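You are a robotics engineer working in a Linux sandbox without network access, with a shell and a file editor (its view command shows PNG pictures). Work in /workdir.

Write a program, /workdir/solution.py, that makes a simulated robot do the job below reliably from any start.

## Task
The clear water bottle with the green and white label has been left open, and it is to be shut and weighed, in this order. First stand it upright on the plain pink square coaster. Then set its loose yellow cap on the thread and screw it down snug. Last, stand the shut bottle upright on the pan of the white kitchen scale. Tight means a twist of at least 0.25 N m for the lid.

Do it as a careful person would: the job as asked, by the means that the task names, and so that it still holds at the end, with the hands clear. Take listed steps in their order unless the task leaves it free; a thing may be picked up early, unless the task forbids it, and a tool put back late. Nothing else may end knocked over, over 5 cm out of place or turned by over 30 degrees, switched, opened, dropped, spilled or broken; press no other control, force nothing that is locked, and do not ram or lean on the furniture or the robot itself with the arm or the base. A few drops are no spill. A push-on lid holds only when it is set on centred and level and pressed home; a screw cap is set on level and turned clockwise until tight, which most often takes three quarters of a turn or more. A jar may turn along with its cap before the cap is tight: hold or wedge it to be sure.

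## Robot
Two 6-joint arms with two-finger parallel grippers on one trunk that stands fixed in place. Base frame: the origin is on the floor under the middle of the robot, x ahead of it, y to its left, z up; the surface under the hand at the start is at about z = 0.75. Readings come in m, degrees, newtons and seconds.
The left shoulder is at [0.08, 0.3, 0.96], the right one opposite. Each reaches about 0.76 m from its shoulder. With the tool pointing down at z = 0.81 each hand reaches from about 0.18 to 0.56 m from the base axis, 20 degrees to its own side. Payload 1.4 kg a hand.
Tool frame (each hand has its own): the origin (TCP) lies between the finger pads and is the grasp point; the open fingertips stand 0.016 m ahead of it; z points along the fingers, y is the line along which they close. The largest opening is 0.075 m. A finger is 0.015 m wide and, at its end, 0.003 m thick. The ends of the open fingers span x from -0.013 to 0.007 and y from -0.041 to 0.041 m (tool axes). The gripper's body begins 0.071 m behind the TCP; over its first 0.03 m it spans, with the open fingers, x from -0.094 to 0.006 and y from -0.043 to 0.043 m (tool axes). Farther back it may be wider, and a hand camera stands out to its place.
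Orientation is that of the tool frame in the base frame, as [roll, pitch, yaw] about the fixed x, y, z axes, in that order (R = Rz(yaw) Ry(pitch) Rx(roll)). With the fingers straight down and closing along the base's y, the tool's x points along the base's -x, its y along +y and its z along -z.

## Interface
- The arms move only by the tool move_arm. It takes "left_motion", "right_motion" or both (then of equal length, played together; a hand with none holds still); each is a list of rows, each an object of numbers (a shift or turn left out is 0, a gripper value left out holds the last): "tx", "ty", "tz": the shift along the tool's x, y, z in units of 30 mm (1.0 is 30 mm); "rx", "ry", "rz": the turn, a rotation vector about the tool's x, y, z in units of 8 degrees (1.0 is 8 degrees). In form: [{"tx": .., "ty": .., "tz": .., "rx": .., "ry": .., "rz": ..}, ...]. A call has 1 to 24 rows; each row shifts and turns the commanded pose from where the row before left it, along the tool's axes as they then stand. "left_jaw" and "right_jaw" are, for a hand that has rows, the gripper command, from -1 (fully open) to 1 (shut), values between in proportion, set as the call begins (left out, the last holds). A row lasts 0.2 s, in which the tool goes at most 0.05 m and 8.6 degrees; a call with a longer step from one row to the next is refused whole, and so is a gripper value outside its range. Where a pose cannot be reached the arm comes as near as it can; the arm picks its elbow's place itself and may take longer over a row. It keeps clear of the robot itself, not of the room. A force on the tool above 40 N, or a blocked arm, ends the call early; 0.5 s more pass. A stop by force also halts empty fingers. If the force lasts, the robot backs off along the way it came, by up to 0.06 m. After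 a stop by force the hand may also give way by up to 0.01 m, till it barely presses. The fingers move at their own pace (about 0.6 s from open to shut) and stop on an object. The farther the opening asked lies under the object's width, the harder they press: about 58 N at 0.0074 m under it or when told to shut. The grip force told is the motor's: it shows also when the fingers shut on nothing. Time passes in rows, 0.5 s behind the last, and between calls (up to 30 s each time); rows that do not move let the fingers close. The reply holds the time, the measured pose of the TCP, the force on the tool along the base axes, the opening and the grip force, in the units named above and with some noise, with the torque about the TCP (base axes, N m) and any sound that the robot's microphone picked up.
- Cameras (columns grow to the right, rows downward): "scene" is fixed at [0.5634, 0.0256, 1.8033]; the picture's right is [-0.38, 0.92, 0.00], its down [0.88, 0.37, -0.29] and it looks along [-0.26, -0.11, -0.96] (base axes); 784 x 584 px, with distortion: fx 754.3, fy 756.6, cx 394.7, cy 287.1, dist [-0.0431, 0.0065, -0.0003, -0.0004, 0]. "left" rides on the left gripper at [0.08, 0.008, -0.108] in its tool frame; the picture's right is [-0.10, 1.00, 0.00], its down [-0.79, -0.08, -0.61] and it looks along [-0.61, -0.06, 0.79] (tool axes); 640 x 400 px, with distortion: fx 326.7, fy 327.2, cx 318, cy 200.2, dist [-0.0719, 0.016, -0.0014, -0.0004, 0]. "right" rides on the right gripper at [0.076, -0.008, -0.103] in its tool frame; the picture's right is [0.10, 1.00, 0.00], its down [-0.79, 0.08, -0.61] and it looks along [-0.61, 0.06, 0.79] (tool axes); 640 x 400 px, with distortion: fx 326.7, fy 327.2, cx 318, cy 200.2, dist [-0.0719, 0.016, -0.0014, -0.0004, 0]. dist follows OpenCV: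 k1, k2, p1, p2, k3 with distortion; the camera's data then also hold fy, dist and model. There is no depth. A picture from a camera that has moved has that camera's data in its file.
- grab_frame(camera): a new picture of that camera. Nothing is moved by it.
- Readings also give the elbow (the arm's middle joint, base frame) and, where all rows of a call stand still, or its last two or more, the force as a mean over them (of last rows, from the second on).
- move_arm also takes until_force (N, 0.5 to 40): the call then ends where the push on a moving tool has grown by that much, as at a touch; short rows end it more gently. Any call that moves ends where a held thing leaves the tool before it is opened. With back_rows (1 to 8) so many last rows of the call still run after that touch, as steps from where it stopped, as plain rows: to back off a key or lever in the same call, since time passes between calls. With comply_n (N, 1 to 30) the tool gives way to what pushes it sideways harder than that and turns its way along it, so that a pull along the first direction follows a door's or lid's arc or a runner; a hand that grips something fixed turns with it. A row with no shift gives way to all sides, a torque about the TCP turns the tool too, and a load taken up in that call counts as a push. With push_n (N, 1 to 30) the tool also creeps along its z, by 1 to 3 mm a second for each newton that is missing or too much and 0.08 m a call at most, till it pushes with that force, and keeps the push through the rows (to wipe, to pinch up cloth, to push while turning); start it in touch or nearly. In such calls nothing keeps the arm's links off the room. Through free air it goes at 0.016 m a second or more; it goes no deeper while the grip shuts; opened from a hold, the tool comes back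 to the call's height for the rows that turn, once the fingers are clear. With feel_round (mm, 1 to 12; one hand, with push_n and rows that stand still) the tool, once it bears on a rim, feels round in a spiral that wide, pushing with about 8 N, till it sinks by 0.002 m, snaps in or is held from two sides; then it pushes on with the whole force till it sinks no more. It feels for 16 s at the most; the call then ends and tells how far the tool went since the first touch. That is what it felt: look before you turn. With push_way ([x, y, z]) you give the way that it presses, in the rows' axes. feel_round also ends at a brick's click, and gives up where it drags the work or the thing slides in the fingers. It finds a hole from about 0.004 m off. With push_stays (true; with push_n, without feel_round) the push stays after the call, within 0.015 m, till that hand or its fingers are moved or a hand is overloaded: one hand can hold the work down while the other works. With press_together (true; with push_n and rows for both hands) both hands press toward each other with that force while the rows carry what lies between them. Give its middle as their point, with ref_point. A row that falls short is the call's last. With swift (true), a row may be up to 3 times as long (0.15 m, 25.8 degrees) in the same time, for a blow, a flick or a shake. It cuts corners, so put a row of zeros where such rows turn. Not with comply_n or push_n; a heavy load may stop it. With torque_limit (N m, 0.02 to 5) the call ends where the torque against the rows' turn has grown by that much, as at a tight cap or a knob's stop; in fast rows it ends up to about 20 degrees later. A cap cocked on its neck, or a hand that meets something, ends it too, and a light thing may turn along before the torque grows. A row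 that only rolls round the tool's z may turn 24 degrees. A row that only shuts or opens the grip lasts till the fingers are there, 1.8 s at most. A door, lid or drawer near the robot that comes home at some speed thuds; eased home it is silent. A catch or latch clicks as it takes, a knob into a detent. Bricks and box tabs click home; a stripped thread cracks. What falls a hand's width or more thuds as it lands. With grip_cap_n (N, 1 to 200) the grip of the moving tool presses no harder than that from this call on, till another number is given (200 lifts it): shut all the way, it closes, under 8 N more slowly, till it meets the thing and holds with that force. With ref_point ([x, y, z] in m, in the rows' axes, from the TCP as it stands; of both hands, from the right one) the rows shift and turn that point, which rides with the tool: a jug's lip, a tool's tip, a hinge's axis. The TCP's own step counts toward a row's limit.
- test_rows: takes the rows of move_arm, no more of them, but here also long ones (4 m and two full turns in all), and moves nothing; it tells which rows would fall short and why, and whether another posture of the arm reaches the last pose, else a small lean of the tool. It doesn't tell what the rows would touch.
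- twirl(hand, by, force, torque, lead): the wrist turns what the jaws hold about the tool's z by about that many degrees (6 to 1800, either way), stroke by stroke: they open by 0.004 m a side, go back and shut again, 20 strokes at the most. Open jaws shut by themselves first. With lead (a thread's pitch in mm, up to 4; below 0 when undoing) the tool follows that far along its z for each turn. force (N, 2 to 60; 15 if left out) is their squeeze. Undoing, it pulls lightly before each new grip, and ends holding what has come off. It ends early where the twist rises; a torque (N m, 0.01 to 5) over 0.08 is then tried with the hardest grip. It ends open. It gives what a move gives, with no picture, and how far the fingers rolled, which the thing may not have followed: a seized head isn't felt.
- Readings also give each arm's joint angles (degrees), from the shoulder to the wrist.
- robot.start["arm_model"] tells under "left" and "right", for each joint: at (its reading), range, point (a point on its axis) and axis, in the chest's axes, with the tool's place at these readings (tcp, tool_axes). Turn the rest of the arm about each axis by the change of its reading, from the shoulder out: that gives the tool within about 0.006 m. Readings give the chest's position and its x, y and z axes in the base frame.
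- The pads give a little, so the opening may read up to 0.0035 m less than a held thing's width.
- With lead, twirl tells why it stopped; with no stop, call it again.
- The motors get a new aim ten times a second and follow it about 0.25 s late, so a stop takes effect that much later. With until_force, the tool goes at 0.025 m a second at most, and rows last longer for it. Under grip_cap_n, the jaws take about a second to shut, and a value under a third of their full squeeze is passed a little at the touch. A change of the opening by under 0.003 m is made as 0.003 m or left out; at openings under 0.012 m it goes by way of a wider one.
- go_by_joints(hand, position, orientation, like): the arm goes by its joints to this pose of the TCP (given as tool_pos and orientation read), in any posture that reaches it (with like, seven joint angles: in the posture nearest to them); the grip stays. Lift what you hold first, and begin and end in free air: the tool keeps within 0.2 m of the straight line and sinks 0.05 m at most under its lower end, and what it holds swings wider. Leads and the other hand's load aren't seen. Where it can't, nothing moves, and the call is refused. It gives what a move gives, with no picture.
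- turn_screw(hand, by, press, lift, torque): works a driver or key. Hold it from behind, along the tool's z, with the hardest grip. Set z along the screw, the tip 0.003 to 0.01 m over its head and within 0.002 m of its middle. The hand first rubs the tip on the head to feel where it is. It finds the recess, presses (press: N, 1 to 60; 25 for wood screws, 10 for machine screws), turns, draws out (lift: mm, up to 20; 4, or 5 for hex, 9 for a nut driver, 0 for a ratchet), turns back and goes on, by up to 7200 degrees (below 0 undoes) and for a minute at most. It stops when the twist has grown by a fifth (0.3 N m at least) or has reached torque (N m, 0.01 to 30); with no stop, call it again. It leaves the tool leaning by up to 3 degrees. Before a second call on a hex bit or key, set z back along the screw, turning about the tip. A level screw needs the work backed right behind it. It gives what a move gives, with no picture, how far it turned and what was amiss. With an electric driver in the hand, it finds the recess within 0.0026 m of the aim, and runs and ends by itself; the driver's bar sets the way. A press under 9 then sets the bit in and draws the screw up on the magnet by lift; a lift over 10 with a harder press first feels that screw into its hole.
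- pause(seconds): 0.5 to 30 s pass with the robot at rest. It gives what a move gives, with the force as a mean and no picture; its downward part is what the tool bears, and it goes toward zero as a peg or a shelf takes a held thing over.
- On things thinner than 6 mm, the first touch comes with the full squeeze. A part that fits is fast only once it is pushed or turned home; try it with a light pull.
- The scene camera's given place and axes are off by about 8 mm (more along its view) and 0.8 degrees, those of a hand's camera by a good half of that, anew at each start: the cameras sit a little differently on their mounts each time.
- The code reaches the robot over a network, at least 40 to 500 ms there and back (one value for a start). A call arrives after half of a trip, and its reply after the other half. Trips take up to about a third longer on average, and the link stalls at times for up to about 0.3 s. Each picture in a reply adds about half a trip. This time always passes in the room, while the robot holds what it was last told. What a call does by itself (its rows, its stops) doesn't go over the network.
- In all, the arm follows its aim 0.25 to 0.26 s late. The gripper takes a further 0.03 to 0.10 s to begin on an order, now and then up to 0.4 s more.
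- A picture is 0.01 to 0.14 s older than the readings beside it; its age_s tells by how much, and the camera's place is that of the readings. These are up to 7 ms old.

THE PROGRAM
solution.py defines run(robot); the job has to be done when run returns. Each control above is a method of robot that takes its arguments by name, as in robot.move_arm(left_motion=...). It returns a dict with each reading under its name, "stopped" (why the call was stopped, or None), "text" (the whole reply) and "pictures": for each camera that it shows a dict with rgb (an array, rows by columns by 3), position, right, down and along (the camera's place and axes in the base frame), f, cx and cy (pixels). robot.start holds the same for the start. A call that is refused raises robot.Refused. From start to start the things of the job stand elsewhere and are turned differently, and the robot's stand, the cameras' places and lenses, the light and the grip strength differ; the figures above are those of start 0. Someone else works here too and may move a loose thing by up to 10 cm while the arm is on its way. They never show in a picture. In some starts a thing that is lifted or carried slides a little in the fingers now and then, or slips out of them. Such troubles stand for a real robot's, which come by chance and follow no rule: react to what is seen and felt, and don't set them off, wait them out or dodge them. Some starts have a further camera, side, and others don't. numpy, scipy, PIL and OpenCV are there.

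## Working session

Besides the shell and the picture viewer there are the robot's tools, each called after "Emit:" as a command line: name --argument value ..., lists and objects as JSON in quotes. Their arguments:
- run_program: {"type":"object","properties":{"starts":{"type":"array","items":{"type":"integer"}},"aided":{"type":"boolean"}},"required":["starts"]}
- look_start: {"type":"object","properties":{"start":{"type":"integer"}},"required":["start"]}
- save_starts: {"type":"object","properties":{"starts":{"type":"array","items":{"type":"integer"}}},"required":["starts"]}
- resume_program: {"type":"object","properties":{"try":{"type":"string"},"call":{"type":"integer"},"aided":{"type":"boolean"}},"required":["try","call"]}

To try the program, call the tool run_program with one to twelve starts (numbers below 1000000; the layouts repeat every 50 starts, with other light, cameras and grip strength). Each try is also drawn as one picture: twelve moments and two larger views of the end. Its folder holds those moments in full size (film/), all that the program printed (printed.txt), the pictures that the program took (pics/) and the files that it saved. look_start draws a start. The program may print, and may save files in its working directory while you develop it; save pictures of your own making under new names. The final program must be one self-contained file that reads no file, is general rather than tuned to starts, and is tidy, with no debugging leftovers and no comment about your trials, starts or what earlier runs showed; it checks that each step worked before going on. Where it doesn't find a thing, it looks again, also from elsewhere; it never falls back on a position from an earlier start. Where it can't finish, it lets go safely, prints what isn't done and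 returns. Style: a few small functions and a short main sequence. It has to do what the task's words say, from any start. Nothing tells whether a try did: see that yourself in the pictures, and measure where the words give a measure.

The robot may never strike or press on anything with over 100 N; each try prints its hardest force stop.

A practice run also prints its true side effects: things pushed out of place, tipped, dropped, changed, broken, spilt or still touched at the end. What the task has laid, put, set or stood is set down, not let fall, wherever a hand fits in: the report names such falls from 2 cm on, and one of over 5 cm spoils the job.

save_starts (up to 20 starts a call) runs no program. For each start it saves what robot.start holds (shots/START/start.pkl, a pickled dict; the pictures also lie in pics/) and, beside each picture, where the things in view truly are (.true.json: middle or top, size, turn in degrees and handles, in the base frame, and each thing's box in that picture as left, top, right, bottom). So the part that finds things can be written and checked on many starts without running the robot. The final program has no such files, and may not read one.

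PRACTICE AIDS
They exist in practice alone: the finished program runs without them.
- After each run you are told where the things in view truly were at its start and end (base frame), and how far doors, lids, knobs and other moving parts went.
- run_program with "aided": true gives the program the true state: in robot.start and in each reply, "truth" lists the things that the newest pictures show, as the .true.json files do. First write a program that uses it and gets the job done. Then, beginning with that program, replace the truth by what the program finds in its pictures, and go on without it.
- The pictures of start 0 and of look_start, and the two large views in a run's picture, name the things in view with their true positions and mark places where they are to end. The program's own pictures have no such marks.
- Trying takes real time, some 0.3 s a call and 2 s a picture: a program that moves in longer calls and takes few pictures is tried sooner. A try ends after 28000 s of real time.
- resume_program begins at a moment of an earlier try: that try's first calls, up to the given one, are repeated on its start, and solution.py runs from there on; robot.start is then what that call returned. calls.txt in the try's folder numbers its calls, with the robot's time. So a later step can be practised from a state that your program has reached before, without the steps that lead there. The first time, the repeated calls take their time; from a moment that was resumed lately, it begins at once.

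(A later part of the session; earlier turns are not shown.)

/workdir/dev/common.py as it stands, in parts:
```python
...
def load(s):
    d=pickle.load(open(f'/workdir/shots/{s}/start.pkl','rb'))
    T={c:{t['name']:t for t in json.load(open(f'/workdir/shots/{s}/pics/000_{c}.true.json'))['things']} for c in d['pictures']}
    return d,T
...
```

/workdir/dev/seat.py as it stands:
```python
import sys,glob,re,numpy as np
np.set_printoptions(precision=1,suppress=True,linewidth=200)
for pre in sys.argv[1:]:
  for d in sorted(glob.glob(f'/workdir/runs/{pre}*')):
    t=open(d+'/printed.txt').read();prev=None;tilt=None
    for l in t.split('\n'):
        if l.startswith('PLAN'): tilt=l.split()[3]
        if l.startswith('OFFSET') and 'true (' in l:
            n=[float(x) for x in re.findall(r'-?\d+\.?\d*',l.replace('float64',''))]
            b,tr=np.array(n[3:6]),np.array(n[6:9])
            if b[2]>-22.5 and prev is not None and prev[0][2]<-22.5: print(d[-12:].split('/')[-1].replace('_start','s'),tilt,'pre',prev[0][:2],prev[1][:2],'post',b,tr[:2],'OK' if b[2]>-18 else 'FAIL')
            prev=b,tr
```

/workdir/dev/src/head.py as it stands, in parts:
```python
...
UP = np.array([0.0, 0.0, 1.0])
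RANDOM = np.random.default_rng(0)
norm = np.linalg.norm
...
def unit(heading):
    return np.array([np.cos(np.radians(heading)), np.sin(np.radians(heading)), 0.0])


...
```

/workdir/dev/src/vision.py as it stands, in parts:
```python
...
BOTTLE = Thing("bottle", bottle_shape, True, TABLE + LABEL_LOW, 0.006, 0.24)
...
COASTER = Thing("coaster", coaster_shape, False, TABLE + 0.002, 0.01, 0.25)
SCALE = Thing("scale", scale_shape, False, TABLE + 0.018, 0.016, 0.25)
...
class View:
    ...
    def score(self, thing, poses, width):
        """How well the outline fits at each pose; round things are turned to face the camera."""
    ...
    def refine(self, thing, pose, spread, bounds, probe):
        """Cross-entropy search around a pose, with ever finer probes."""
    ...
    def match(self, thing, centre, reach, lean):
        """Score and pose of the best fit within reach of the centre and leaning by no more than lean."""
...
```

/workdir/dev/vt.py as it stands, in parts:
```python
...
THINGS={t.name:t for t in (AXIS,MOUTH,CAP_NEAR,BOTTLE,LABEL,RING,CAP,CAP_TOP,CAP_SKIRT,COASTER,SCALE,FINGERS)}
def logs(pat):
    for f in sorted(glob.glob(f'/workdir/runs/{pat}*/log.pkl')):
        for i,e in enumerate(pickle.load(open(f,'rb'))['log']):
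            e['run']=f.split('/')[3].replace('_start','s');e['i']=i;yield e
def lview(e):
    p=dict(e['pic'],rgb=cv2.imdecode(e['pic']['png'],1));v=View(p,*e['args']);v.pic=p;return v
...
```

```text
                                                                                                                                                                                                                                                                                                                                                                                                                                                                                                                                                                                                                                                                                                                                                                                                                                                                                                                                                                                                                                                                                                                                                                                                                                                                                                                                                                                                                                                                                                                                                                                                                                                                                                                                                                                                                                                                                                                                                                                                                                                                                                                                                                                    .

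start 39: the program ran to its end; ended at 194 s after 130 calls; force stops 0; side effects: none; picture: runs/034_start39/film.png
truly, at the start (base frame, m): water bottle middle [0.51, 0.08, 0.856], turned 100.0 degrees; pink pulp coaster middle [0.505, 0.197, 0.751], turned -141.0 degrees; kitchen scale pan top [0.548, -0.098, 0.768], turned -90.0 degrees; kitchen scale tare button middle [0.444, -0.153, 0.769], slid to -0.0 (shut 0.0, open 0.002); lid middle [0.53, 0.372, 0.756], turned -90.0 degrees; pink cards in an open sleeve middle [0.47, -0.45, 0.751], turned -90.0 degrees; kitchen scale middle [0.53, -0.098, 0.759], turned -90.0 degrees; right bench drawer middle [0.578, -0.264, 0.63], slid to 0.0 (shut 0.0, open 0.36); middle bench drawer middle [0.578, 0.351, 0.63], slid to 0.0 (shut 0.0, open 0.36); sponge middle [0.7, 0.215, 0.766]; rough cream art board middle [0.705, 0.36, 0.751], turned -88.0 degrees; blue wave gift box lid middle [0.69, -0.49, 0.779], turned -88.0 degrees; blue wave gift box middle [0.69, -0.49, 0.77], turned -88.0 degrees; blank art board middle [0.71, 0.51, 0.751], turned -92.0 degrees
truly, at the end (base frame, m): water bottle middle [0.502, 0.203, 0.858], turned 106.0 degrees; pink pulp coaster middle [0.505, 0.197, 0.751], turned -141.0 degrees; kitchen scale pan top [0.548, -0.098, 0.768], turned -90.0 degrees; pink cards in an open sleeve middle [0.47, -0.45, 0.751], turned -90.0 degrees; lid middle [0.53, 0.372, 0.756], turned -90.0 degrees
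truly, parts that move: kitchen scale tare button slides from 0 (shut) to 2 (open) mm: -0 at the start, -0 to -0 on the way, -0 at the end; right bench drawer slides from 0 (shut) to 360 (open) mm: 0 at the start, 0 to 0 on the way, 0 at the end; middle bench drawer slides from 0 (shut) to 360 (open) mm: 0 at the start, 0 to 0 on the way, 0 at the end
68 d[ 22.  -44.8   0.2] lean[ 0.9 -1.9] err[-0.6  7.3  0.6] tilt 0
Trouble: the cap has been moved
     l t181 lag [ 1.6  0.  -1.8] [ 0.2 -0.3  0.1] gap 75.2 tz -0.03 [('wat', 0.858, 0, 106.0), ('lid', 0.756, 0, -90.0)]
     r t186 lag [-0.4  2.9 -0.8] [-0.  -0.1 -0. ] gap 75.2 tz 0.01 [('wat', 0.858, 0, 106.0), ('lid', 0.756, 0, -90.0)]
Not done: screw the cap on, stand the bottle on the scale
                                                                                                                                                                                                                                                                                                                                                                                                                                                                                                                                                                                                                                                                                                                                                                                                                                                                                                                                                                                                                                                                                                                                                                                                                                                                                                                                                                                                                                                                                                                                                                                                                                                                                                                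                                                                                                                                                                                                                                                                                                                                                                                                                                                                    .
```

```bash
cd /workdir; python3 dev/rep.py 034 | grep -v MISS; python3 dev/seat.py 034
```

```text
== 034_start29
  @26 PLAN 47.1 -2.9 30 60.0
  @34 NOTE slip 0.2 30.7
  offsets 3 ['[0.6 0.3 -25.7] T[1.  0.1 -26.5]) 1 0)', '[-0.1 0.1 -15.] T[0.  0.  -15.5]) 1 0)'] regrips 9
  tz 3 11 9 13 10 14 10 10 11 14 15 10 11 10 10 13 9 8 12 8 9 15 9 4 22 36 54
  max tilt 2 lid 5 time 283.4
  low bottle:mouth=4 face_b:bottl=29 grasp_:label=36 follow:coast=25 bottle:cap=5 follow:scale=16
== 034_start30
  @23 PLAN 38.7 -14.2 35 45.0
  @32 NOTE slip -6.1 30.7
  offsets 7 ['[0.9 -0.4 -27.9] T[0.2 -1.  -28.5]) 2 0)', '[-0.7 -0.5 -14.5] T[1.  0.2 -14.5]) 0 0)'] regrips 10
  tz 13 15 9 6 15 9 10 9 13 14 7 14 9 12 9 5 11 7 15 4 12 22 31 56
  max tilt 1 lid 2 time 303.5
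  low bottle:mouth=4 shut_b:bottl=41 bottle:cap=6 follow:scale=0
== 034_start31
  @23 PLAN 40.7 -13.2 30 60.0
  @33 NOTE slip -5.0 30.5
  offsets 4 ['[1.5 -0.2 -23.8] T[1.2 -0.7 -23.5]) 1 0)', '[-0.3 -0.5 -14.7] T[1.  0.2 -14.5]) 0 0)'] regrips 12
  tz 10 12 16 11 13 11 12 13 11 6 11 10 10 11 12 14 14 13 11 9 11 5 13 11 24 37 37 57
  max tilt 2 lid 5 time 305.9
  low bottle:mouth=5 face_b:bottl=35 follow:coast=40 bottle:cap=7
== 034_start33
  @23 PLAN 38.9 -14.6 30 60
  @33 NOTE slip -4.6 30.8
  offsets 4 ['[0. -0.2 -27.7] T[0.  0.  -27.5]) 1 0)', '[-0.4 -0.3 -14.] T[-0.7 -1.2 -14.5]) 0 0)'] regrips 9
  tz 12 9 14 12 3 8 8 10 9 9 10 7 8 12 9 6 13 4 8 9 9 10 13 10 21 33 48
  max tilt 5 lid 5 time 266.8
  low bottle:mouth=4 face_b:bottl=41 grasp_:label=41 bottle:cap=5 follow:scale=37
== 034_start34
  @26 PLAN 52.2 1.3 30 60.0
  @35 NOTE slip -5.6 30.8
  @72 TEXT ["left hand out of reach, approached as far as the arm can: row 1 (row 1: the arm can't take that pose from this posture; short by 0.0 m and 3.0 degrees)"]
  offsets 5 ['[0.7 0.5 -27.5] T[0.  1.  -27.5]) 1 0)', '[0.4 0.1 -13.7] T[-1.  1.  -13.5]) 1 1)'] regrips 9
  tz 11 12 8 9 10 15 16 9 18 11 6 9 13 15 15 6 13 10 8 9 14 12 10 7 24 42 57
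  max tilt 1 lid 5 time 309.4
  low bottle:mouth=4 face_b:bottl=40 grasp_:label=41 follow:coast=32 bottle:cap=13 follow:scale=16
== 034_start35
  @23 PLAN 30.8 -21.9 30 45.0
  @31 NOTE slip 0.2 30.7
  offsets 4 ['[0.8 0. -29.9] T[1.9 0.7 -29.5]) 1 0)', '[-0.2 0.3 -13.7] T[0.  0.  -14.5]) 0 0)'] regrips 10
  tz 11 9 16 11 14 14 13 10 10 11 13 10 14 14 12 11 13 17 19 8 12 22 34 55
  max tilt 1 lid 4 time 290.4
  low bottle:mouth=2 grasp_:label=42 bottle:cap=2 follow:scale=31
== 034_start36
  @26 PLAN 47.1 -6.7 30 60.0
  @36 NOTE slip -2.3 30.4
  offsets 3 ['[1.3 -0.5 -24.6] T[1.1 -0.9 -25.5]) 0 0)', '[0.5 -0.4 -16.5] T[0.1 -1.  -16.5]) 0 0)'] regrips 10
  tz 12 9 8 15 11 13 14 16 18 12 11 12 12 11 13 10 10 13 12 10 11 10 9 5 19 43 55
  max tilt 1 lid 5 time 267.5
  low bottle:mouth=4 face_b:bottl=33 follow:coast=26 bottle:cap=5 follow:scale=42
== 034_start38
  @6 Trouble: the bottle has been moved
  @27 PLAN 42.6 -7.9 30 55.0
  @35 NOTE slip -1.5 30.5
  @39 Trouble: the bottle's axis is not where it was expected
  @42 PLAN 42.6 -7.9 30 55.0
  @50 NOTE slip 0.6 30.5
  @79 Trouble: the bottle has been moved
  @79 Not done: stand the bottle on the scale
  offsets 2 ['[0.1 0.1 -28.1] T[1.  0.1 -28.5]) 1 0)', '[-1. -0.3 -13.7] T[0.  0.  -14.5]) 0 0)'] regrips 11
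  tz 11 9 10 11 6 10 10 12 13 13 11 8 15 10 11 12 11 7 12 12 13 13 22 43 56
  max tilt 1 lid 5 time 358.4
  low bottle:mouth=4 face_b:bottl=25 follow:coast=28 survey:bottl=39 cap_to:bottl=13 bottle:cap=4
== 034_start39
  @23 PLAN 48.6 -1.7 30 55.0
  @28 Trouble: the cap has been moved
  @31 PLAN 48.6 -1.6 30 55.0
  @36 Trouble: the cap has been moved
  @39 PLAN 48.6 -1.6 30 55.0
  @44 Trouble: the cap has been moved
  @44 Not done: screw the cap on, stand the bottle on the scale
  offsets 0 [] regrips 0
  tz 
  max tilt 1 lid 0 time 192.9
  low bottle:mouth=6 face_b:bottl=35
034s29 30 pre [0.6 0.3] [1.  0.1] post [ -0.1   0.1 -15. ] [0. 0.] OK
034s30 35 pre [ 0.9 -0.4] [ 0.2 -1. ] post [ -0.7  -0.5 -14.5] [1.  0.2] OK
034s31 30 pre [ 1.5 -0.2] [ 1.2 -0.7] post [ -0.3  -0.5 -14.7] [1.  0.2] OK
034s33 30 pre [ 0.  -0.2] [0. 0.] post [ -0.4  -0.3 -14. ] [-0.7 -1.2] OK
034s34 30 pre [0.7 0.5] [0. 1.] post [  0.4   0.1 -13.7] [-1.  1.] OK
034s35 30 pre [4.6 0.8] [5.  0.9] post [  0.5   0.4 -19.3] [0.9 0.4] FAIL
034s35 30 pre [0.8 0. ] [1.9 0.7] post [ -0.2   0.3 -13.7] [0. 0.] OK
034s36 30 pre [ 1.3 -0.5] [ 1.1 -0.9] post [  0.5  -0.4 -16.5] [ 0.1 -1. ] OK
034s38 30 pre [0.1 0.1] [1.  0.1] post [ -1.   -0.3 -13.7] [0. 0.] OK
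```

```bash
cd /workdir; grep -v '^     ' runs/034_start38/printed.txt | cut -c1-130 | tail -32; echo; grep -v '^     ' runs/034_start39/printed.txt | cut -c1-130 | tail -36 | head -22
```

```text
 61 ri cap_to_ring cap in the hand 0.64 d[ 2.   1.9 -0.4] lean[0. 0.] err[-8.7  8.8  2.3] tilt 0
OFFSET left [ -0.6  -0.3 -13.1] both [ -1.   -0.3 -13.7] true (array([  0. ,   0. , -14.5]), 0, 0)
 62 ri grasp_bottle label 0.64 d[0.7 0.4 7.9] lean[-3.4 -3.4] err[-10.9   6.4   8.4] tilt 0
 63 ri grasp_bottle label 0.56 d[0.  0.5 0.4] lean[-2.7 -3.3] err[-12.8   5.    0.9] tilt 0
 64 ri grasp_bottle label 0.52 d[-1.7  2.1  0.6] lean[-3.  -3.7] err[-14.5   7.1   1.5] tilt 0
 65 le take_hold cap on the bottle 0.77 d[-2.5 -2.2  2.1] lean[-0.6 -0.5] err[2.9 1.4 3.1] tilt 0
REGRIP [-1.1 -0.1 -5.8]
 66 le take_hold cap on the bottle 0.77 d[-0.1 -0.5  0.2] lean[-1.1  0.5] err[4.  2.1 2.3] tilt 0
REGRIP [-0.  -1.2  1. ]
 67 le take_hold cap on the bottle 0.77 d[-2.3 -2.2 -0.2] lean[-1.1 -0.6] err[ 2.8 -0.9  3. ] tilt 0
REGRIP [-1.5 -3.  -1.4]
 68 le take_hold cap on the bottle 0.77 d[ 0.9  1.8 -0.1] lean[-1.1 -0.7] err[4.8 1.9 2.9] tilt 0
REGRIP [-0.1  1.8  2.8]
 69 le take_hold cap on the bottle 0.76 d[ 1.   0.9 -0.4] lean[-1.1 -1.1] err[5.3 1.9 2.6] tilt 0
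REGRIP [ 0.1  0.6 -1.7]
 70 le take_hold cap on the bottle 0.76 d[-1.2 -1.6 -0.2] lean[-1.1  1.1] err[ 3.7 -0.1  2.6] tilt 0
REGRIP [ 0.8 -1.8 -0.1]
 71 le take_hold cap on the bottle 0.76 d[-0.2 -0.3 -1.2] lean[-1.1  1. ] err[4.1 0.3 2.5] tilt 0
REGRIP [-0.5 -1.  -4.9]
 72 le take_hold cap on the bottle 0.77 d[ 1.9  1.9 -0.8] lean[-1.1 -0.7] err[6.1 2.4 2.3] tilt 0
REGRIP [2.3 1.4 0.5]
 73 le take_hold cap on the bottle 0.77 d[-0.8 -1.6 -0.5] lean[-0.9  1.1] err[ 3.4 -0.1  3.2] tilt 0
REGRIP [ 0.5 -0.9 -0.8]
 74 sc survey scale 0.73 d[  16.4 -219.7    0. ] lean[0. 0.] err[18.4 -9.7  0. ] tilt None
 75 sc bottle_from_above cap 0.04 d[-31.2 -34.7  -0. ] lean[0. 0.] err[ -35.8 -400.5   14. ] tilt 0
 76 sc bottle_from_above mouth 0.04 d[ 40.  -17.2   0. ] lean[0. 0.] err[  35.4 -382.9   16.5] tilt 0
 77 sc bottle_from_above cap 0.65 d[ 1.2  0.1 -0. ] lean[0. 0.] err[18.9 -4.8 -4. ] tilt 0
MISS [ -23.5 -360.9] [ -23. -356.]
 78 ri face_bottle bottle 0.45 d[-27.9  14.  -15. ] lean[3.2 4.5] err[ -8.9   9.3 -16.5] tilt 0
 79 ri face_bottle bottle 0.31 d[58.4 73.3 17.1] lean[8.  4.9] err[56.  92.8 15.6] tilt 0
Trouble: the bottle has been moved
Not done: stand the bottle on the scale

WAY [ 0.5 -1.3] shift [16.6  5.2] true [ 2. -3.]
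 20 ri label_in_hand label 0.57 d[ 0.7 -0.2  8. ] lean[-1.4 -0.1] err[-5.1  3.8  1.6] tilt 1
 21 sc follow coaster 0.46 d[0.2 1.6 0. ] lean[0. 0.] err[10.1 12.2  1. ] tilt 0
 22 sc bottle_from_above mouth 0.40 d[-3.7  5.2  0. ] lean[0. 0.] err[9.2 9.9 0.5] tilt 0
MISS [ 3.7 -5.2] [ 3. -6.]
 23 le shut_bottle bottle 0.48 d[ -2.3 -12.5   5.3] lean[-0.4  1.8] err[ 7.  -2.6  5.8] tilt 0
PLAN 48.65256871816585 -1.7115776176127753 30 55.0
 24 sc survey cap 0.44 d[ 42.2 382.8  -0. ] lean[0. 0.] err[12.2 10.8  0.4] tilt 0
 25 ri survey cap 0.59 d[ -5.1 414.4  -6.7] lean[-0.5 -0.6] err[-35.1  42.4  -6.3] tilt 0
 26 ri face_bottle bottle 0.41 d[-23.9   9.7 -12.8] lean[3.4 2.8] err[-14.6  19.6 -12.3] tilt 0
 27 ri face_bottle bottle 0.47 d[-0.8 -9.7  9.1] lean[-1.3 -0.3] err[-5.6 14.3  9.6] tilt 0
 28 le pick_cap cap 0.68 d[ 33.7 -35.1   0.6] lean[ 0.7 -1.8] err[-1.5  7.3  1. ] tilt 0
Trouble: the cap has been moved
 29 sc follow coaster 0.46 d[0.2 1.5 0. ] lean[0. 0.] err[10.1 12.2  1. ] tilt 0
 30 sc bottle_from_above mouth 0.40 d[-3.7  5.2  0. ] lean[0. 0.] err[9.2 9.8 0.5] tilt 0
MISS [ 3.7 -5.2] [ 3. -6.]
 31 le shut_bottle bottle 0.49 d[-5.2 -4.9 -0.8] lean[ 0.8 -0.1] err[ 4.   4.9 -0.3] tilt 0
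PLAN 48.652125056522735 -1.6356990297316507 30 55.0
 32 sc survey cap 0.44 d[ 42.3 383.1  -0. ] lean[0. 0.] err[12.3 11.1  0.4] tilt 0
 33 ri survey cap 0.57 d[-22.4 368.4  22.9] lean[-0.3  2.2] err[-52.4  -3.6  23.3] tilt 0
 34 ri face_bottle bottle 0.39 d[-19.7  11.9 -10.2] lean[3.5 3.1] err[-10.5  21.7  -9.7] tilt 0
 35 ri face_bottle bottle 0.49 d[ -1.5 -10.3  10.7] lean[-1.5 -0.4] err[-3.9 14.6 11.2] tilt 0
```

```bash
cd /workdir; grep -v '^     ' runs/034_start38/printed.txt | cut -c1-130 | grep -E 'face_b|Troub|axis|survey|shut_b'; cat dev/pick.py; cat dev/pk.py; cat dev/vt.py; cat dev/ev_ax.py
```

```text
  2 sc survey coaster 0.71 d[ 38.9 140.1   0. ] lean[0. 0.] err[20.9 -7.9  1. ] tilt 0
  5 ri face_bottle bottle 0.39 d[  8.1  33.8 -12. ] lean[6.1 5.6] err[ 25.5  27.3 -11.5] tilt 0
  6 ri face_bottle bottle 0.45 d[-30.3 -14.8  31.3] lean[-0.1 -2.4] err[ 3.2 20.2 31.8] tilt 0
Trouble: the bottle has been moved
  8 ri survey bottle 0.39 d[-37.7  13.8  -7.2] lean[4.9 4.6] err[ 6.3  7.8 -6.7] tilt 0
  9 ri face_bottle bottle 0.37 d[  0.1   5.  -19.5] lean[4.8 4.4] err[  6.4  12.9 -19. ] tilt 0
 10 ri face_bottle bottle 0.47 d[-20.6 -10.2  22.9] lean[-0.8 -1.9] err[-0.4 16.1 23.4] tilt 0
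 27 le shut_bottle bottle 0.53 d[-19.4   9.2  -9.3] lean[ 4.1 -0.6] err[-0.7  3.3 -8.8] tilt 0
 28 sc survey cap 0.65 d[  2.1 253.8  -0. ] lean[0. 0.] err[22.1 -6.2  0.4] tilt 0
 29 ri face_bottle bottle 0.42 d[-22.5  17.3 -21.6] lean[4.6 5.5] err[ -3.7  11.4 -21.1] tilt 0
 30 ri face_bottle bottle 0.25 d[-28.7 -23.6 -12.6] lean[ 0.8 -0.6] err[-21.    0.8 -12.1] tilt 0
 39 ri cap_to_ring bottle's axis 0.13 d[ -4.7 -15.   -2.7] lean[-0.   4.2] err[-17.6 -10.8  -2.2] tilt 0
Trouble: the bottle's axis is not where it was expected
 42 le shut_bottle bottle 0.53 d[-12.3   7.7   0. ] lean[ 1.9 -0.3] err[6.4 1.9 0.5] tilt 0
 43 sc survey cap 0.65 d[  0.4 254.9  -0. ] lean[0. 0.] err[22.4 -7.1  0.4] tilt 0
 44 ri face_bottle bottle 0.41 d[-0.5 34.9  6.2] lean[2.7 5.7] err[18.2 29.   6.7] tilt 0
 45 ri face_bottle bottle 0.44 d[-17.8 -12.7  21.1] lean[ 1.6 -1.3] err[-8.  18.2 21.6] tilt 0
 54 ri cap_to_ring bottle's axis 0.52 d[3.  0.8 2.4] lean[-0.7  0.3] err[-9.6  6.8  2.9] tilt 0
 59 ri cap_to_ring bottle's axis 0.53 d[ 1.8 -0.1  2.6] lean[-0.7  0.3] err[-9.8  5.9  3.1] tilt 0
 74 sc survey scale 0.73 d[  16.4 -219.7    0. ] lean[0. 0.] err[18.4 -9.7  0. ] tilt None
 78 ri face_bottle bottle 0.45 d[-27.9  14.  -15. ] lean[3.2 4.5] err[ -8.9   9.3 -16.5] tilt 0
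 79 ri face_bottle bottle 0.31 d[58.4 73.3 17.1] lean[8.  4.9] err[56.  92.8 15.6] tilt 0
Trouble: the bottle has been moved
"""pick.py run:i,j,k ... : pictures of log entries (half size) with the fit drawn"""
import sys;sys.path.insert(0,'/workdir/dev')
from vt import *
def full(e,pose=None,z=.66):
    v=lview(e);thing=THINGS[e['thing']];pose=e['pose'] if pose is None else pose;p=v.pic
    K=np.array([[p['f'],0,p['cx']],[0,p['fy'],p['cy']],[0,0,1]]);im=cv2.undistort(p['rgb'],K,np.array(p['dist'],float))[...,::-1].copy()
    ray=pose[:3]-v.position;yaw=pose[3] if not thing.is_round else np.arctan2(-ray[1],-ray[0])
    up=upward(pose);side=np.cross(up,[np.cos(yaw),np.sin(yaw),0]);F=v.project@np.c_[np.cross(side,up),side,up,ray]
    for g in thing.shape(2*norm(ray)/v.focal,-ray[2]/norm(ray)):
        y=np.c_[g[1],np.ones(len(g[1]))]@F.T
        for q in y[:,:2]/y[:,2:]:
            if np.abs(q).max()<1e4: cv2.circle(im,tuple(int(x) for x in q.round()),2,(255,0,0),-1)
    im=im[::-1,::-1].copy() if im.shape[0]==400 else cv2.resize(im,(640,400))
    im=cv2.resize(im,None,fx=z,fy=z,interpolation=cv2.INTER_AREA);cv2.putText(im,f"{e['run']} {e['i']} {e['cam'][:1]} {e['score']:.2f}",(4,14),0,.5,(0,255,0),2);return im
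if __name__=='__main__':
    ims=[]
    for a in sys.argv[1:]:
        r,ii=a.split(':');L=list(logs(r.replace('s','_start')+'/..' if 0 else r.replace('s','_start')));L=[e for e in L if e['run']==r]
        ims+=[full(L[int(i)]) for i in ii.split(',')]
    sheet(ims,3)
import sys;sys.path.insert(0,'/workdir/dev')
from vt import *
np.set_printoptions(precision=1,suppress=True,linewidth=200)
for r in sys.argv[1:]:
    D=pickle.load(open(f'/workdir/runs/{r}/log.pkl','rb'));a=arm_of(int(r.split('start')[1]),'left');print(r)
    M=[m for m in D['moves'] if 'pick_cap' in m['fn'] and 'travel' not in m['fn']];c=np.array(M[0]['T']['lid']['centre'])
    for i,m in enumerate(M):
        if not any(x['fn'][-2:]==['take_hold','grip'] for x in M[max(i-1,0):i+3]): continue
        p,R,_=a.forward(m['q']);h=np.arctan2(*R[:2,1]*[-1,1]);H=turn([0,0,-h]);rd=m['rd'];qm=np.radians(rd['left_joint angles'])[a.JOINTS]
        print(' ',m['fn'][-2][:5],'aim',H@(p-c)*1e3,'read',H@(rd['left_tool_pos']-c)*1e3,'dq',np.degrees(qm-m['q'])[1:],'F',H@rd['left_wrist_force'],'lid',H@(m['T']['lid']['centre']-c)*1e3)
from data import *
import time,sys
exec(open('/workdir/dev/src/head.py').read()+open('/workdir/dev/src/vision.py').read()+open('/workdir/dev/src/draw.py').read())
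NAMES={CAP:'lid',BOTTLE:'water bottle',LABEL:'water bottle',COASTER:'pink pulp coaster',SCALE:'kitchen scale pan'}
def true(sh,k):
    n=NAMES[k]
    return np.r_[sh['T'][n]['top' if k is SCALE else 'centre'][:2],k.height] if n in sh['T'] else None
def view(sh):
    p=sh['pic'];v=View(p,np.array(p['position']),np.array([p['right'],p['down'],p['along']]));v.pic=p;return v
THINGS={t.name:t for t in (AXIS,MOUTH,CAP_NEAR,BOTTLE,LABEL,RING,CAP,CAP_TOP,CAP_SKIRT,COASTER,SCALE,FINGERS)}
def logs(pat):
    for f in sorted(glob.glob(f'/workdir/runs/{pat}*/log.pkl')):
        for i,e in enumerate(pickle.load(open(f,'rb'))['log']):
            e['run']=f.split('/')[3].replace('_start','s');e['i']=i;yield e
def lview(e):
    p=dict(e['pic'],rgb=cv2.imdecode(e['pic']['png'],1));v=View(p,*e['args']);v.pic=p;return v
_SH={}
def hview(sh):
    """hand view with fingertip shift; also TCP"""
    k=sh['start'],sh['cam'];ax=lambda p:np.array([p['right'],p['down'],p['along']])
    if k not in _SH:
        d=pickle.load(open(f'/workdir/shots/{k[0]}/start.pkl','rb'));p=d['pictures'][k[1]]
        R=Rotation.from_euler('xyz',d[k[1]+'_orientation'],degrees=True).as_matrix();m=(np.array(p['position'])-d[k[1]+'_tool_pos'])@R;A=ax(p)@R
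        s,pose=View(p,m,A).match(FINGERS,np.zeros(3),.018,0);_SH[k]=m,A,m-pose[:3],s
    m,A,lens,s=_SH[k];p=sh['pic'];R=ax(p).T@A;tcp=p['position']-R@m
    v=View(p,tcp+R@lens,ax(p));v.pic=p;v.tcp=tcp;return v
exec(open('/workdir/dev/src/motion.py').read())
class Fake:
    def __init__(s,n): s.start=pickle.load(open(f'/workdir/shots/{n}/start.pkl','rb'))
def arm_of(n,side):
    r=Fake(n);return Arm(r,side,dict(r.start))
"""watcher's axis fit against the truth (sideways error at the cap), reusing the logged skirt fits"""
import sys;sys.path.insert(0,'/workdir/dev')
from vt import *
from multiprocessing import Pool
cv2.setNumThreads(1)
np.set_printoptions(precision=1,suppress=True,linewidth=200)
def add_edge(v):
    p=v.pic;K=np.array([[p['f'],0,p['cx']],[0,p['fy'],p['cy']],[0,0,1]])
    im=np.log(cv2.undistort(np.float32(p['rgb']),K,np.array(p['dist'],float))+20)
    v.channels['edge']=np.sqrt(norm(cv2.Sobel(im,-1,1,0,ksize=3),axis=2))/.4
def sides(width,low=.004,high=.045):
    side=lambda r:np.linspace([.003,r,low],[.003,r,high],8)
    R=BODY_RADIUS
    return [('edge',np.vstack([side(s*R)]*2),np.vstack([side(s*(R-1.5*width)),side(s*(R+1.5*width))])) for s in(-1,1)]
def both(width):
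    g=sides(width);return [('edge',np.vstack([x[1] for x in g]),np.vstack([x[2] for x in g]))]
def mk(fn): return BOTTLE._replace(shape=fn)
def ink(w,s): g=bottle_shape(w,s);g[1]=('ink',)+g[1][1:];return g
V=[BOTTLE,mk(ink),mk(lambda w,s:(lambda g:g[:1]+both(w)+g[2:])(bottle_shape(w,s))),mk(lambda w,s:ink(w,s)+both(w))]
def f(g):
    c,r,b,k=g;side=lview(b);add_edge(side);T=b['T'];skirt=k['pose'][:3]
    tr=np.array(T['water bottle']['centre'])+.0925*UP-T['lid']['centre'];n=np.cross(UP,skirt-side.position);n/=norm(n)
    out=[];sc=[]
    for t in V:
        s,p=side.match(t,b['centre'],.015,.1);over=p[:3]+(skirt-p[:3])[2]*upward(p)
        out.append(n@(over-skirt-tr)*1e3);sc.append(s)
    return b['run'],np.array(out),np.array(sc)
if __name__=='__main__':
    G=[];cnt={}
    for pre in sys.argv[1:]:
        L=list(logs(pre))
        for i,e in enumerate(L[:-2]):
            if e['fn']=='cap_to_ring' and e['thing']=='bottle' and L[i+1]['score']>.3 and cnt.setdefault(e['run'],0)<3+3*(e['run']=='030s12'): cnt[e['run']]+=1;G.append((L[i-2],L[i-1],e,L[i+2]))
    with Pool(2) as P: R=P.map(f,G)
    for run in cnt:
        r=[x for x in R if x[0]==run];E=np.array([x[1] for x in r])
        print(run,'sc',(np.mean([x[2] for x in r],0)*100).round(),'mean',E.mean(0),'sd',E.std(0))
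    E=np.array([x[1] for x in R if x[0]!='030s12']);print('rms',np.sqrt((E**2).mean(0))*10,'mean',E.mean(0)*10)
```

```bash
cd /workdir; python3 dev/pick.py 034s38:5,6,30,45,78,79
```

```text
(no output)
```

View /tmp/m.png

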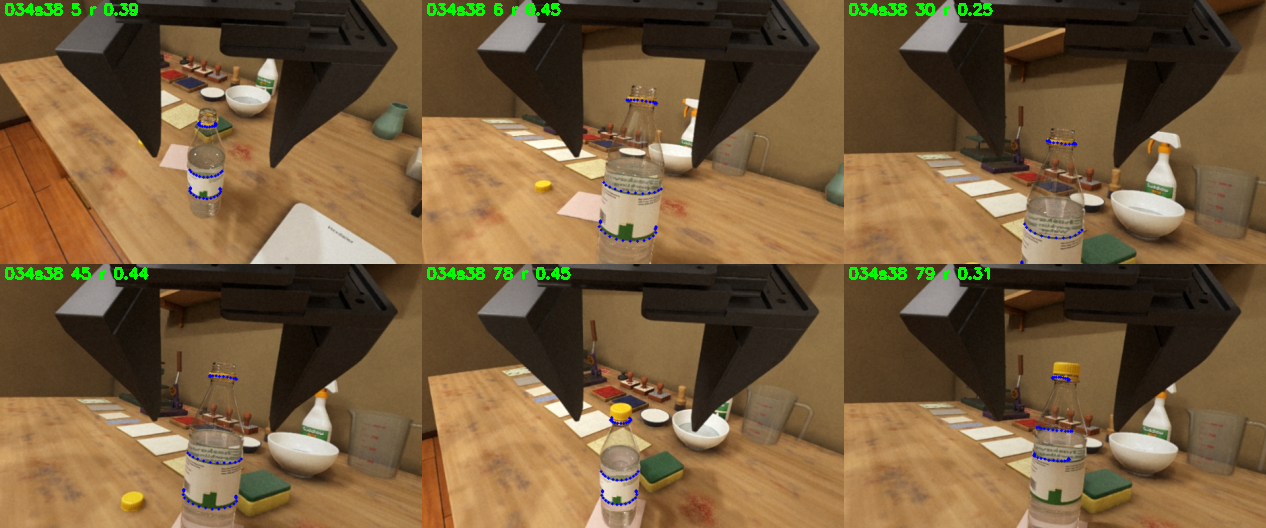

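```bash
cd /workdir; cat > dev/moved.py <<'EOF'
import sys,glob,pickle,numpy as np
np.set_printoptions(precision=0,suppress=True,linewidth=200)
for pre in sys.argv[1:]:
  for d in sorted(glob.glob(f'/workdir/runs/{pre}*/log.pkl')):
    M=pickle.load(open(d,'rb'))['moves'];last={}
    for m in M:
        for n,t in m['T'].items():
            if 'centre' not in t: continue
            c=np.array(t['centre'])
            held=(n in('water bottle','lid')) and (m['rd']['left_finger_gap']<.07 or m['rd']['right_finger_gap']<.07)
            if n in last and np.linalg.norm(c-last[n][0])>.012 and not held and not last[n][1]: print(d.split('/')[3],n,(c-last[n][0])*1e3,m['rd']['time_s'],m['fn'][-4:])
            last[n]=c,held
EOF
python3 dev/moved.py 029 03; cat > /tmp/t.py <<'EOF'
import sys;sys.path.insert(0,'/workdir/dev')
from vt import *
np.set_printoptions(precision=1,suppress=True,linewidth=200)
L=list(logs('034_start38'))
for i in (5,6,29,30,78,79):
    e=L[i];v=lview(e)
    for z,lean in((.04,.14),(.07,.2)):
        s,p=v.match(BOTTLE,e['centre'],[.12,.12,z],lean);print(i,round(s,2),(p[:3]-e['centre'])*1e3,np.degrees(p[4:]))
EOF
python3 /tmp/t.py
```

```text
029_start0 blank art board [   0. -150.    0.] 4.1 ['park', 'travel', 'move', 'play']
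029_start1 blank art board [  0. 150.   0.] 87.6 ['pick_cap', 'travel', 'move', 'play']
029_start1 blank art board [   0. -150.    0.] 108.1 ['seat_cap', 'travel', 'move', 'play']
029_start18 blank art board [   0. -150.    0.] 4.2 ['park', 'travel', 'move', 'play']
029_start18 blank art board [  0. 150.   0.] 87.2 ['pick_cap', 'travel', 'move', 'play']
029_start18 blank art board [   0. -150.    0.] 106.5 ['seat_cap', 'travel', 'move', 'play']
029_start18 blank art board [  0. 150.   0.] 117.7 ['let_go', 'travel', 'move', 'play']
029_start18 blank art board [   0. -150.    0.] 123.3 ['park', 'travel', 'move', 'play']
029_start18 blank art board [  0. 150.   0.] 159.4 ['pick_cap', 'travel', 'move', 'play']
029_start18 blank art board [   0. -150.    0.] 175.9 ['seat_cap', 'travel', 'move', 'play']
029_start3 blank art board [   0. -150.    0.] 5.6 ['park', 'travel', 'move', 'play']
029_start3 blank art board [  0. 150.   0.] 110.4 ['pick_cap', 'travel', 'move', 'play']
029_start3 blank art board [   0. -150.    0.] 142.8 ['seat_cap', 'travel', 'move', 'play']
029_start5 blank art board [   0. -150.    0.] 5.3 ['park', 'travel', 'move', 'play']
029_start5 blank art board [  0. 150.   0.] 99.7 ['pick_cap', 'travel', 'move', 'play']
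029_start5 blank art board [   0. -150.    0.] 119.7 ['seat_cap', 'travel', 'move', 'play']
030_start10 blank art board [   0. -150.    0.] 4.2 ['park', 'travel', 'move', 'play']
030_start11 blank art board [   0. -150.    0.] 5.2 ['park', 'travel', 'move', 'play']
030_start12 blank art board [   0. -150.    0.] 3.9 ['park', 'travel', 'move', 'play']
030_start12 blank art board [  0. 150.   0.] 40.2 ['stand_on', 'carry', 'move', 'play']
030_start12 blank art board [   0. -150.    0.] 48.5 ['back_off', 'move_toward', 'move', 'play']
030_start12 blank art board [  0. 150.   0.] 78.8 ['pick_cap', 'travel', 'move', 'play']
030_start12 blank art board [   0. -150.    0.] 98.6 ['seat_cap', 'travel', 'move', 'play']
030_start12 blank art board [  0. 150.   0.] 184.8 ['let_go', 'travel', 'move', 'play']
030_start12 blank art board [   0. -150.    0.] 196.2 ['park', 'travel', 'move', 'play']
030_start12 blank art board [  0. 150.   0.] 226.3 ['pick_cap', 'travel', 'move', 'play']
030_start12 blank art board [   0. -150.    0.] 246.0 ['seat_cap', 'travel', 'move', 'play']
030_start12 blank art board [  0. 150.   0.] 325.4 ['let_go', 'travel', 'move', 'play']
030_start12 blank art board [   0. -150.    0.] 336.9 ['park', 'travel', 'move', 'play']
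030_start12 blank art board [  0. 150.   0.] 366.9 ['pick_cap', 'travel', 'move', 'play']
030_start12 blank art board [   0. -150.    0.] 386.2 ['seat_cap', 'travel', 'move', 'play']
030_start12 blank art board [  0. 150.   0.] 457.2 ['let_go', 'travel', 'move', 'play']
030_start12 blank art board [   0. -150.    0.] 468.0 ['park', 'travel', 'move', 'play']
030_start14 blank art board [   0. -150.    0.] 4.4 ['park', 'travel', 'move', 'play']
030_start14 blank art board [  0. 150.   0.] 86.1 ['pick_cap', 'travel', 'move', 'play']
030_start14 blank art board [   0. -150.    0.] 138.2 ['shut_bottle', 'grasp_bottle', 'move', 'play']
030_start15 blank art board [   0. -150.    0.] 4.2 ['park', 'travel', 'move', 'play']
030_start15 blank art board [  0. 150.   0.] 86.5 ['pick_cap', 'travel', 'move', 'play']
030_start15 blank art board [   0. -150.    0.] 103.8 ['seat_cap', 'travel', 'move', 'play']
030_start16 blank art board [  0. 150.   0.] 162.7 ['shut_bottle', 'pick_cap', 'move', 'play']
030_start16 blank art board [   0. -150.    0.] 180.0 ['seat_cap', 'travel', 'move', 'play']
030_start7 blank art board [   0. -150.    0.] 4.8 ['park', 'travel', 'move', 'play']
030_start7 blank art board [  0. 150.   0.] 101.0 ['pick_cap', 'travel', 'move', 'play']
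030_start7 blank art board [   0. -150.    0.] 119.5 ['seat_cap', 'travel', 'move', 'play']
030_start8 blank art board [   0. -150.    0.] 4.1 ['park', 'travel', 'move', 'play']
030_start8 blank art board [  0. 150.   0.] 81.9 ['pick_cap', 'travel', 'move', 'play']
030_start8 blank art board [   0. -150.    0.] 100.7 ['seat_cap', 'travel', 'move', 'play']
031_start10 blank art board [   0. -150.    0.] 4.2 ['park', 'travel', 'move', 'play']
032_start10 blank art board [   0. -150.    0.] 4.2 ['park', 'travel', 'move', 'play']
032_start10 blank art board [  0. 150.   0.] 84.0 ['pick_cap', 'travel', 'move', 'play']
032_start10 blank art board [   0. -150.    0.] 102.0 ['seat_cap', 'travel', 'move', 'play']
032_start12 blank art board [   0. -150.    0.] 3.9 ['park', 'travel', 'move', 'play']
032_start12 blank art board [  0. 150.   0.] 40.1 ['stand_on', 'carry', 'move', 'play']
032_start12 blank art board [   0. -150.    0.] 48.5 ['back_off', 'move_toward', 'move', 'play']
032_start12 blank art board [  0. 150.   0.] 79.5 ['pick_cap', 'travel', 'move', 'play']
032_start12 blank art board [   0. -150.    0.] 100.2 ['seat_cap', 'travel', 'move', 'play']
032_start12 blank art board [  0. 150.   0.] 171.8 ['let_go', 'travel', 'move', 'play']
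032_start12 blank art board [   0. -150.    0.] 182.8 ['park', 'travel', 'move', 'play']
032_start12 blank art board [  0. 150.   0.] 212.9 ['pick_cap', 'travel', 'move', 'play']
032_start12 blank art board [   0. -150.    0.] 233.5 ['seat_cap', 'travel', 'move', 'play']
032_start12 blank art board [  0. 150.   0.] 248.1 ['shut_bottle', 'grasp_bottle', 'move', 'play']
032_start12 blank art board [   0. -150.    0.] 336.5 ['back_off', 'move_toward', 'move', 'play']
032_start12 blank art board [  0. 150.   0.] 359.4 ['stand_on', 'grasp_bottle', 'move', 'play']
032_start12 blank art board [   0. -150.    0.] 370.2 ['stand_on', 'carry', 'move', 'play']
032_start17 blank art board [  0. 150.   0.] 89.3 ['pick_cap', 'travel', 'move', 'play']
032_start17 blank art board [   0. -150.    0.] 107.2 ['seat_cap', 'travel', 'move', 'play']
032_start37 blank art board [   0. -150.    0.] 4.1 ['park', 'travel', 'move', 'play']
032_start37 water bottle [-19. -20.   1.] 42.7 ['back_off', 'move_toward', 'move', 'play']
032_start37 water bottle [27. 11. -2.] 45.0 ['back_off', 'move_toward', 'move', 'play']
032_start37 blank art board [  0. 150.   0.] 119.9 ['pick_cap', 'travel', 'move', 'play']
032_start37 blank art board [   0. -150.    0.] 177.0 ['shut_bottle', 'grasp_bottle', 'move', 'play']
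032_start7 blank art board [   0. -150.    0.] 4.8 ['park', 'travel', 'move', 'play']
032_start7 blank art board [  0. 150.   0.] 99.3 ['pick_cap', 'travel', 'move', 'play']
032_start7 blank art board [   0. -150.    0.] 118.5 ['seat_cap', 'travel', 'move', 'play']
033_start19 blank art board [   0. -150.    0.] 4.2 ['park', 'travel', 'move', 'play']
033_start19 blank art board [  0. 150.   0.] 93.6 ['pick_cap', 'travel', 'move', 'play']
033_start19 blank art board [   0. -150.    0.] 111.4 ['seat_cap', 'travel', 'move', 'play']
033_start20 blank art board [   0. -150.    0.] 4.1 ['park', 'travel', 'move', 'play']
033_start21 blank art board [   0. -150.    0.] 4.6 ['park', 'travel', 'move', 'play']
033_start21 blank art board [  0. 150.   0.] 44.0 ['stand_on', 'carry', 'move', 'play']
033_start21 blank art board [   0. -150.    0.] 56.8 ['back_off', 'move_toward', 'move', 'play']
033_start21 blank art board [  0. 150.   0.] 90.2 ['pick_cap', 'travel', 'move', 'play']
033_start21 blank art board [   0. -150.    0.] 116.3 ['seat_cap', 'travel', 'move', 'play']
033_start21 blank art board [  0. 150.   0.] 148.3 ['shut_bottle', 'grasp_bottle', 'move', 'play']
033_start21 blank art board [   0. -150.    0.] 228.7 ['back_off', 'move_toward', 'move', 'play']
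033_start21 blank art board [  0. 150.   0.] 256.4 ['stand_on', 'grasp_bottle', 'move', 'play']
033_start21 blank art board [   0. -150.    0.] 269.1 ['stand_on', 'carry', 'move', 'play']
033_start23 blank art board [   0. -150.    0.] 5.3 ['park', 'travel', 'move', 'play']
033_start23 blank art board [  0. 150.   0.] 108.5 ['pick_cap', 'travel', 'move', 'play']
033_start23 blank art board [   0. -150.    0.] 130.0 ['seat_cap', 'travel', 'move', 'play']
033_start26 blank art board [   0. -150.    0.] 4.2 ['park', 'travel', 'move', 'play']
034_start31 blank art board [   0. -150.    0.] 4.4 ['park', 'travel', 'move', 'play']
034_start33 blank art board [   0. -150.    0.] 4.0 ['park', 'travel', 'move', 'play']
034_start33 blank art board [  0. 150.   0.] 93.3 ['shut_bottle', 'pick_cap', 'move', 'play']
034_start33 blank art board [   0. -150.    0.] 96.0 ['pick_cap', 'take_hold', 'nudge', 'play']
034_start34 blank art board [  0. 150.   0.] 98.7 ['pick_cap', 'travel', 'move', 'play']
034_start34 blank art board [   0. -150.    0.] 117.1 ['seat_cap', 'travel', 'move', 'play']
034_start35 blank art board [   0. -150.    0.] 4.3 ['park', 'travel', 'move', 'play']
034_start35 blank art board [  0. 150.   0.] 105.8 ['shut_bottle', 'pick_cap', 'take_hold', 'grip']
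034_start35 blank art board [   0. -150.    0.] 107.2 ['shut_bottle', 'pick_cap', 'move', 'play']
034_start36 blank art board [   0. -150.    0.] 4.0 ['park', 'travel', 'move', 'play']
034_start36 blank art board [  0. 150.   0.] 88.0 ['pick_cap', 'travel', 'move', 'play']
034_start36 blank art board [   0. -150.    0.] 109.4 ['seat_cap', 'travel', 'move', 'play']
034_start38 blank art board [   0. -150.    0.] 4.6 ['park', 'travel', 'move', 'play']
034_start38 blank art board [  0. 150.   0.] 120.8 ['pick_cap', 'travel', 'move', 'play']
034_start38 blank art board [   0. -150.    0.] 139.8 ['seat_cap', 'travel', 'move', 'play']
034_start38 blank art board [  0. 150.   0.] 152.6 ['let_go', 'travel', 'move', 'play']
034_start38 blank art board [   0. -150.    0.] 158.5 ['park', 'travel', 'move', 'play']
034_start38 blank art board [  0. 150.   0.] 198.8 ['pick_cap', 'travel', 'move', 'play']
034_start38 blank art board [   0. -150.    0.] 218.0 ['seat_cap', 'travel', 'move', 'play']
034_start39 blank art board [  0. 150.   0.] 89.0 ['pick_cap', 'travel', 'move', 'play']
034_start39 blank art board [   0. -150.    0.] 92.3 ['park', 'travel', 'move', 'play']
034_start39 blank art board [  0. 150.   0.] 134.2 ['pick_cap', 'travel', 'move', 'play']
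034_start39 blank art board [   0. -150.    0.] 137.3 ['park', 'travel', 'move', 'play']
034_start39 blank art board [  0. 150.   0.] 179.2 ['pick_cap', 'travel', 'move', 'play']
034_start39 blank art board [   0. -150.    0.] 182.4 ['park', 'travel', 'move', 'play']
5 0.39 [  8.1  33.9 -12. ] [6.1 5.6]
5 0.4 [  8.   33.8 -11.9] [6.1 5.5]
6 0.45 [-30.3 -14.8  31.3] [-0.1 -2.4]
6 0.46 [-30.4 -14.8  31.3] [-0.1 -2.4]
29 0.44 [-23.   16.8 -19.5] [3.9 4.5]
29 0.42 [-22.5  17.3 -21.5] [4.6 5.4]
30 0.25 [-28.7 -23.6 -12.6] [ 0.8 -0.6]
30 0.25 [-28.7 -23.6 -12.6] [ 0.8 -0.6]
78 0.45 [-27.9  14.1 -15.1] [3.3 4.5]
78 0.45 [-27.8  14.2 -15.3] [3.3 4.6]
79 0.31 [58.5 73.4 17.1] [8.  4.8]
79 0.41 [-11.3  -9.5  11.9] [3.3 1.7]
```

```bash
cd /workdir; sed -i "s/if 'centre' not in t: continue/if 'centre' not in t or 'blank' in n: continue/" dev/moved.py; nproc; cat > dev/ev_search.py <<'EOF'
import sys;sys.path.insert(0,'/workdir/dev')
from vt import *
import vt
from multiprocessing import Pool
cv2.setNumThreads(1)
np.set_printoptions(precision=2,suppress=True,linewidth=200)
def search(self, thing, centre, reach, bounds, probe, k, n=60000):
    poses = np.clip(centre + RANDOM.uniform(-1, 1, (n, 6)) * reach, *bounds)
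    scores = np.concatenate([self.score(thing, part, probe) for part in np.split(poses, 6)])
    spread = np.minimum(reach / [3, 3, 3, 3, 1, 1], [probe] * 3 + [0.15, 8 * probe, 8 * probe])
    for _ in range(k):
        pose = poses[scores.argmax()]
        scores[norm(poses[:, :3] - pose[:3], axis=1) < reach[0] / 8] = -1
        yield self.refine(thing, pose, spread, bounds, probe)
def match(self, thing, centre, reach, lean, k=3, near=False):
    centre, reach = np.r_[centre, 0, 0, 0], np.r_[reach * np.ones(3), 2 * np.pi * (thing in (COASTER, SCALE)), lean, lean]
    bounds = centre - reach, centre + reach
    fits = list(search(self,thing, centre, reach * [1, 1, 1, 0.5, 0.3, 0.3], bounds, thing.probe,k))
    if near: fits+=search(self,thing, centre, np.minimum(reach,[.04,.04,.04,9,1,1]) * [1, 1, 1, 0.5, 0.3, 0.3], bounds, thing.probe,k)
    pose = max(fits, key=lambda fit: fit[0])[1]
    fits += search(self,thing, pose, np.minimum(reach, [0.015, 0.015, 0.01, 0.1, 0.08, 0.08]), bounds, thing.probe / 2.5,3)
    return max(fits, key=lambda fit: fit[0])
def f(e):
    v=lview(e);t=THINGS[e['thing']];out=[];T=[]
    for off in (0,.08):
      c=e['centre']+off*unit(RANDOM.uniform(0,360))
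      for kw in (dict(),dict(k=8),dict(near=True,k=4)):
        t0=time.process_time();out.append(match(v,t,c,[.12,.12,.05],e['lean'],**kw));T.append(time.process_time()-t0)
    best=max(out,key=lambda o:o[0])
    return e['run'],e['i'],np.array([o[0]-best[0] for o in out]),np.array([norm(o[1][:3]-best[1][:3]) for o in out]),T
if __name__=='__main__':
    E=[e for pre in sys.argv[1:] for e in logs(pre) if e['fn'] in('face_bottle','shut_bottle') and e['thing']=='bottle']
    with Pool(2) as P: R=P.map(f,E)
    print(len(R),'fail',np.sum([(r[2]<-.02)&(r[3]>.02) for r in R],0),'time',np.mean([r[4] for r in R],0))
EOF
time python3 dev/ev_search.py 034
```

```text
2
72 fail [1 0 0 2 0 1] time [0.92 1.07 1.43 0.91 1.06 1.42]
real	4m18.916s
user	8m1.503s
sys	0m11.441s
```

```bash
cd /workdir; cat > /tmp/t.py <<'EOF'
import sys;sys.path.insert(0,'/workdir/dev')
from vt import *
np.set_printoptions(precision=0,suppress=True,linewidth=200)
seen=set();out=[]
for pre in ('032','033','034'):
  for e in logs(pre):
    if e['thing']=="bottle's axis" and e['run'] not in seen:
        seen.add(e['run']);pos,ax=e['args'];p=e['pic'];c=e['pose'][:3];d=(pos-c)*[1,1,0];d/=norm(d)
        f=lambda x:(lambda y:p['fy']*y[1]/y[2]+p['cy'])(ax@(x-pos))
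        out.append(f"{e['run'][3:]} {f(c+.032*d):.0f} {f(c+.17*UP):.0f} {norm((pos-c)[:2])*1e3:.0f} {e['score']:.2f}")
print(' | '.join(out))
EOF
python3 /tmp/t.py
```

```text
s10 38 291 236 0.55 | s12 35 277 249 0.56 | s17 36 277 249 0.48 | s37 40 265 266 0.55 | s7 42 272 260 0.48 | s9 34 271 254 0.52 | s19 45 283 251 0.50 | s20 40 286 244 0.48 | s21 31 263 260 0.53 | s23 42 279 253 0.51 | s24 39 281 247 0.50 | s26 36 265 263 0.55 | s29 15 257 251 0.49 | s30 39 276 253 0.54 | s31 35 267 259 0.50 | s33 44 279 255 0.55 | s34 45 271 266 0.55 | s35 38 275 252 0.60 | s36 33 270 253 0.52 | s38 -44 234 225 0.13
```

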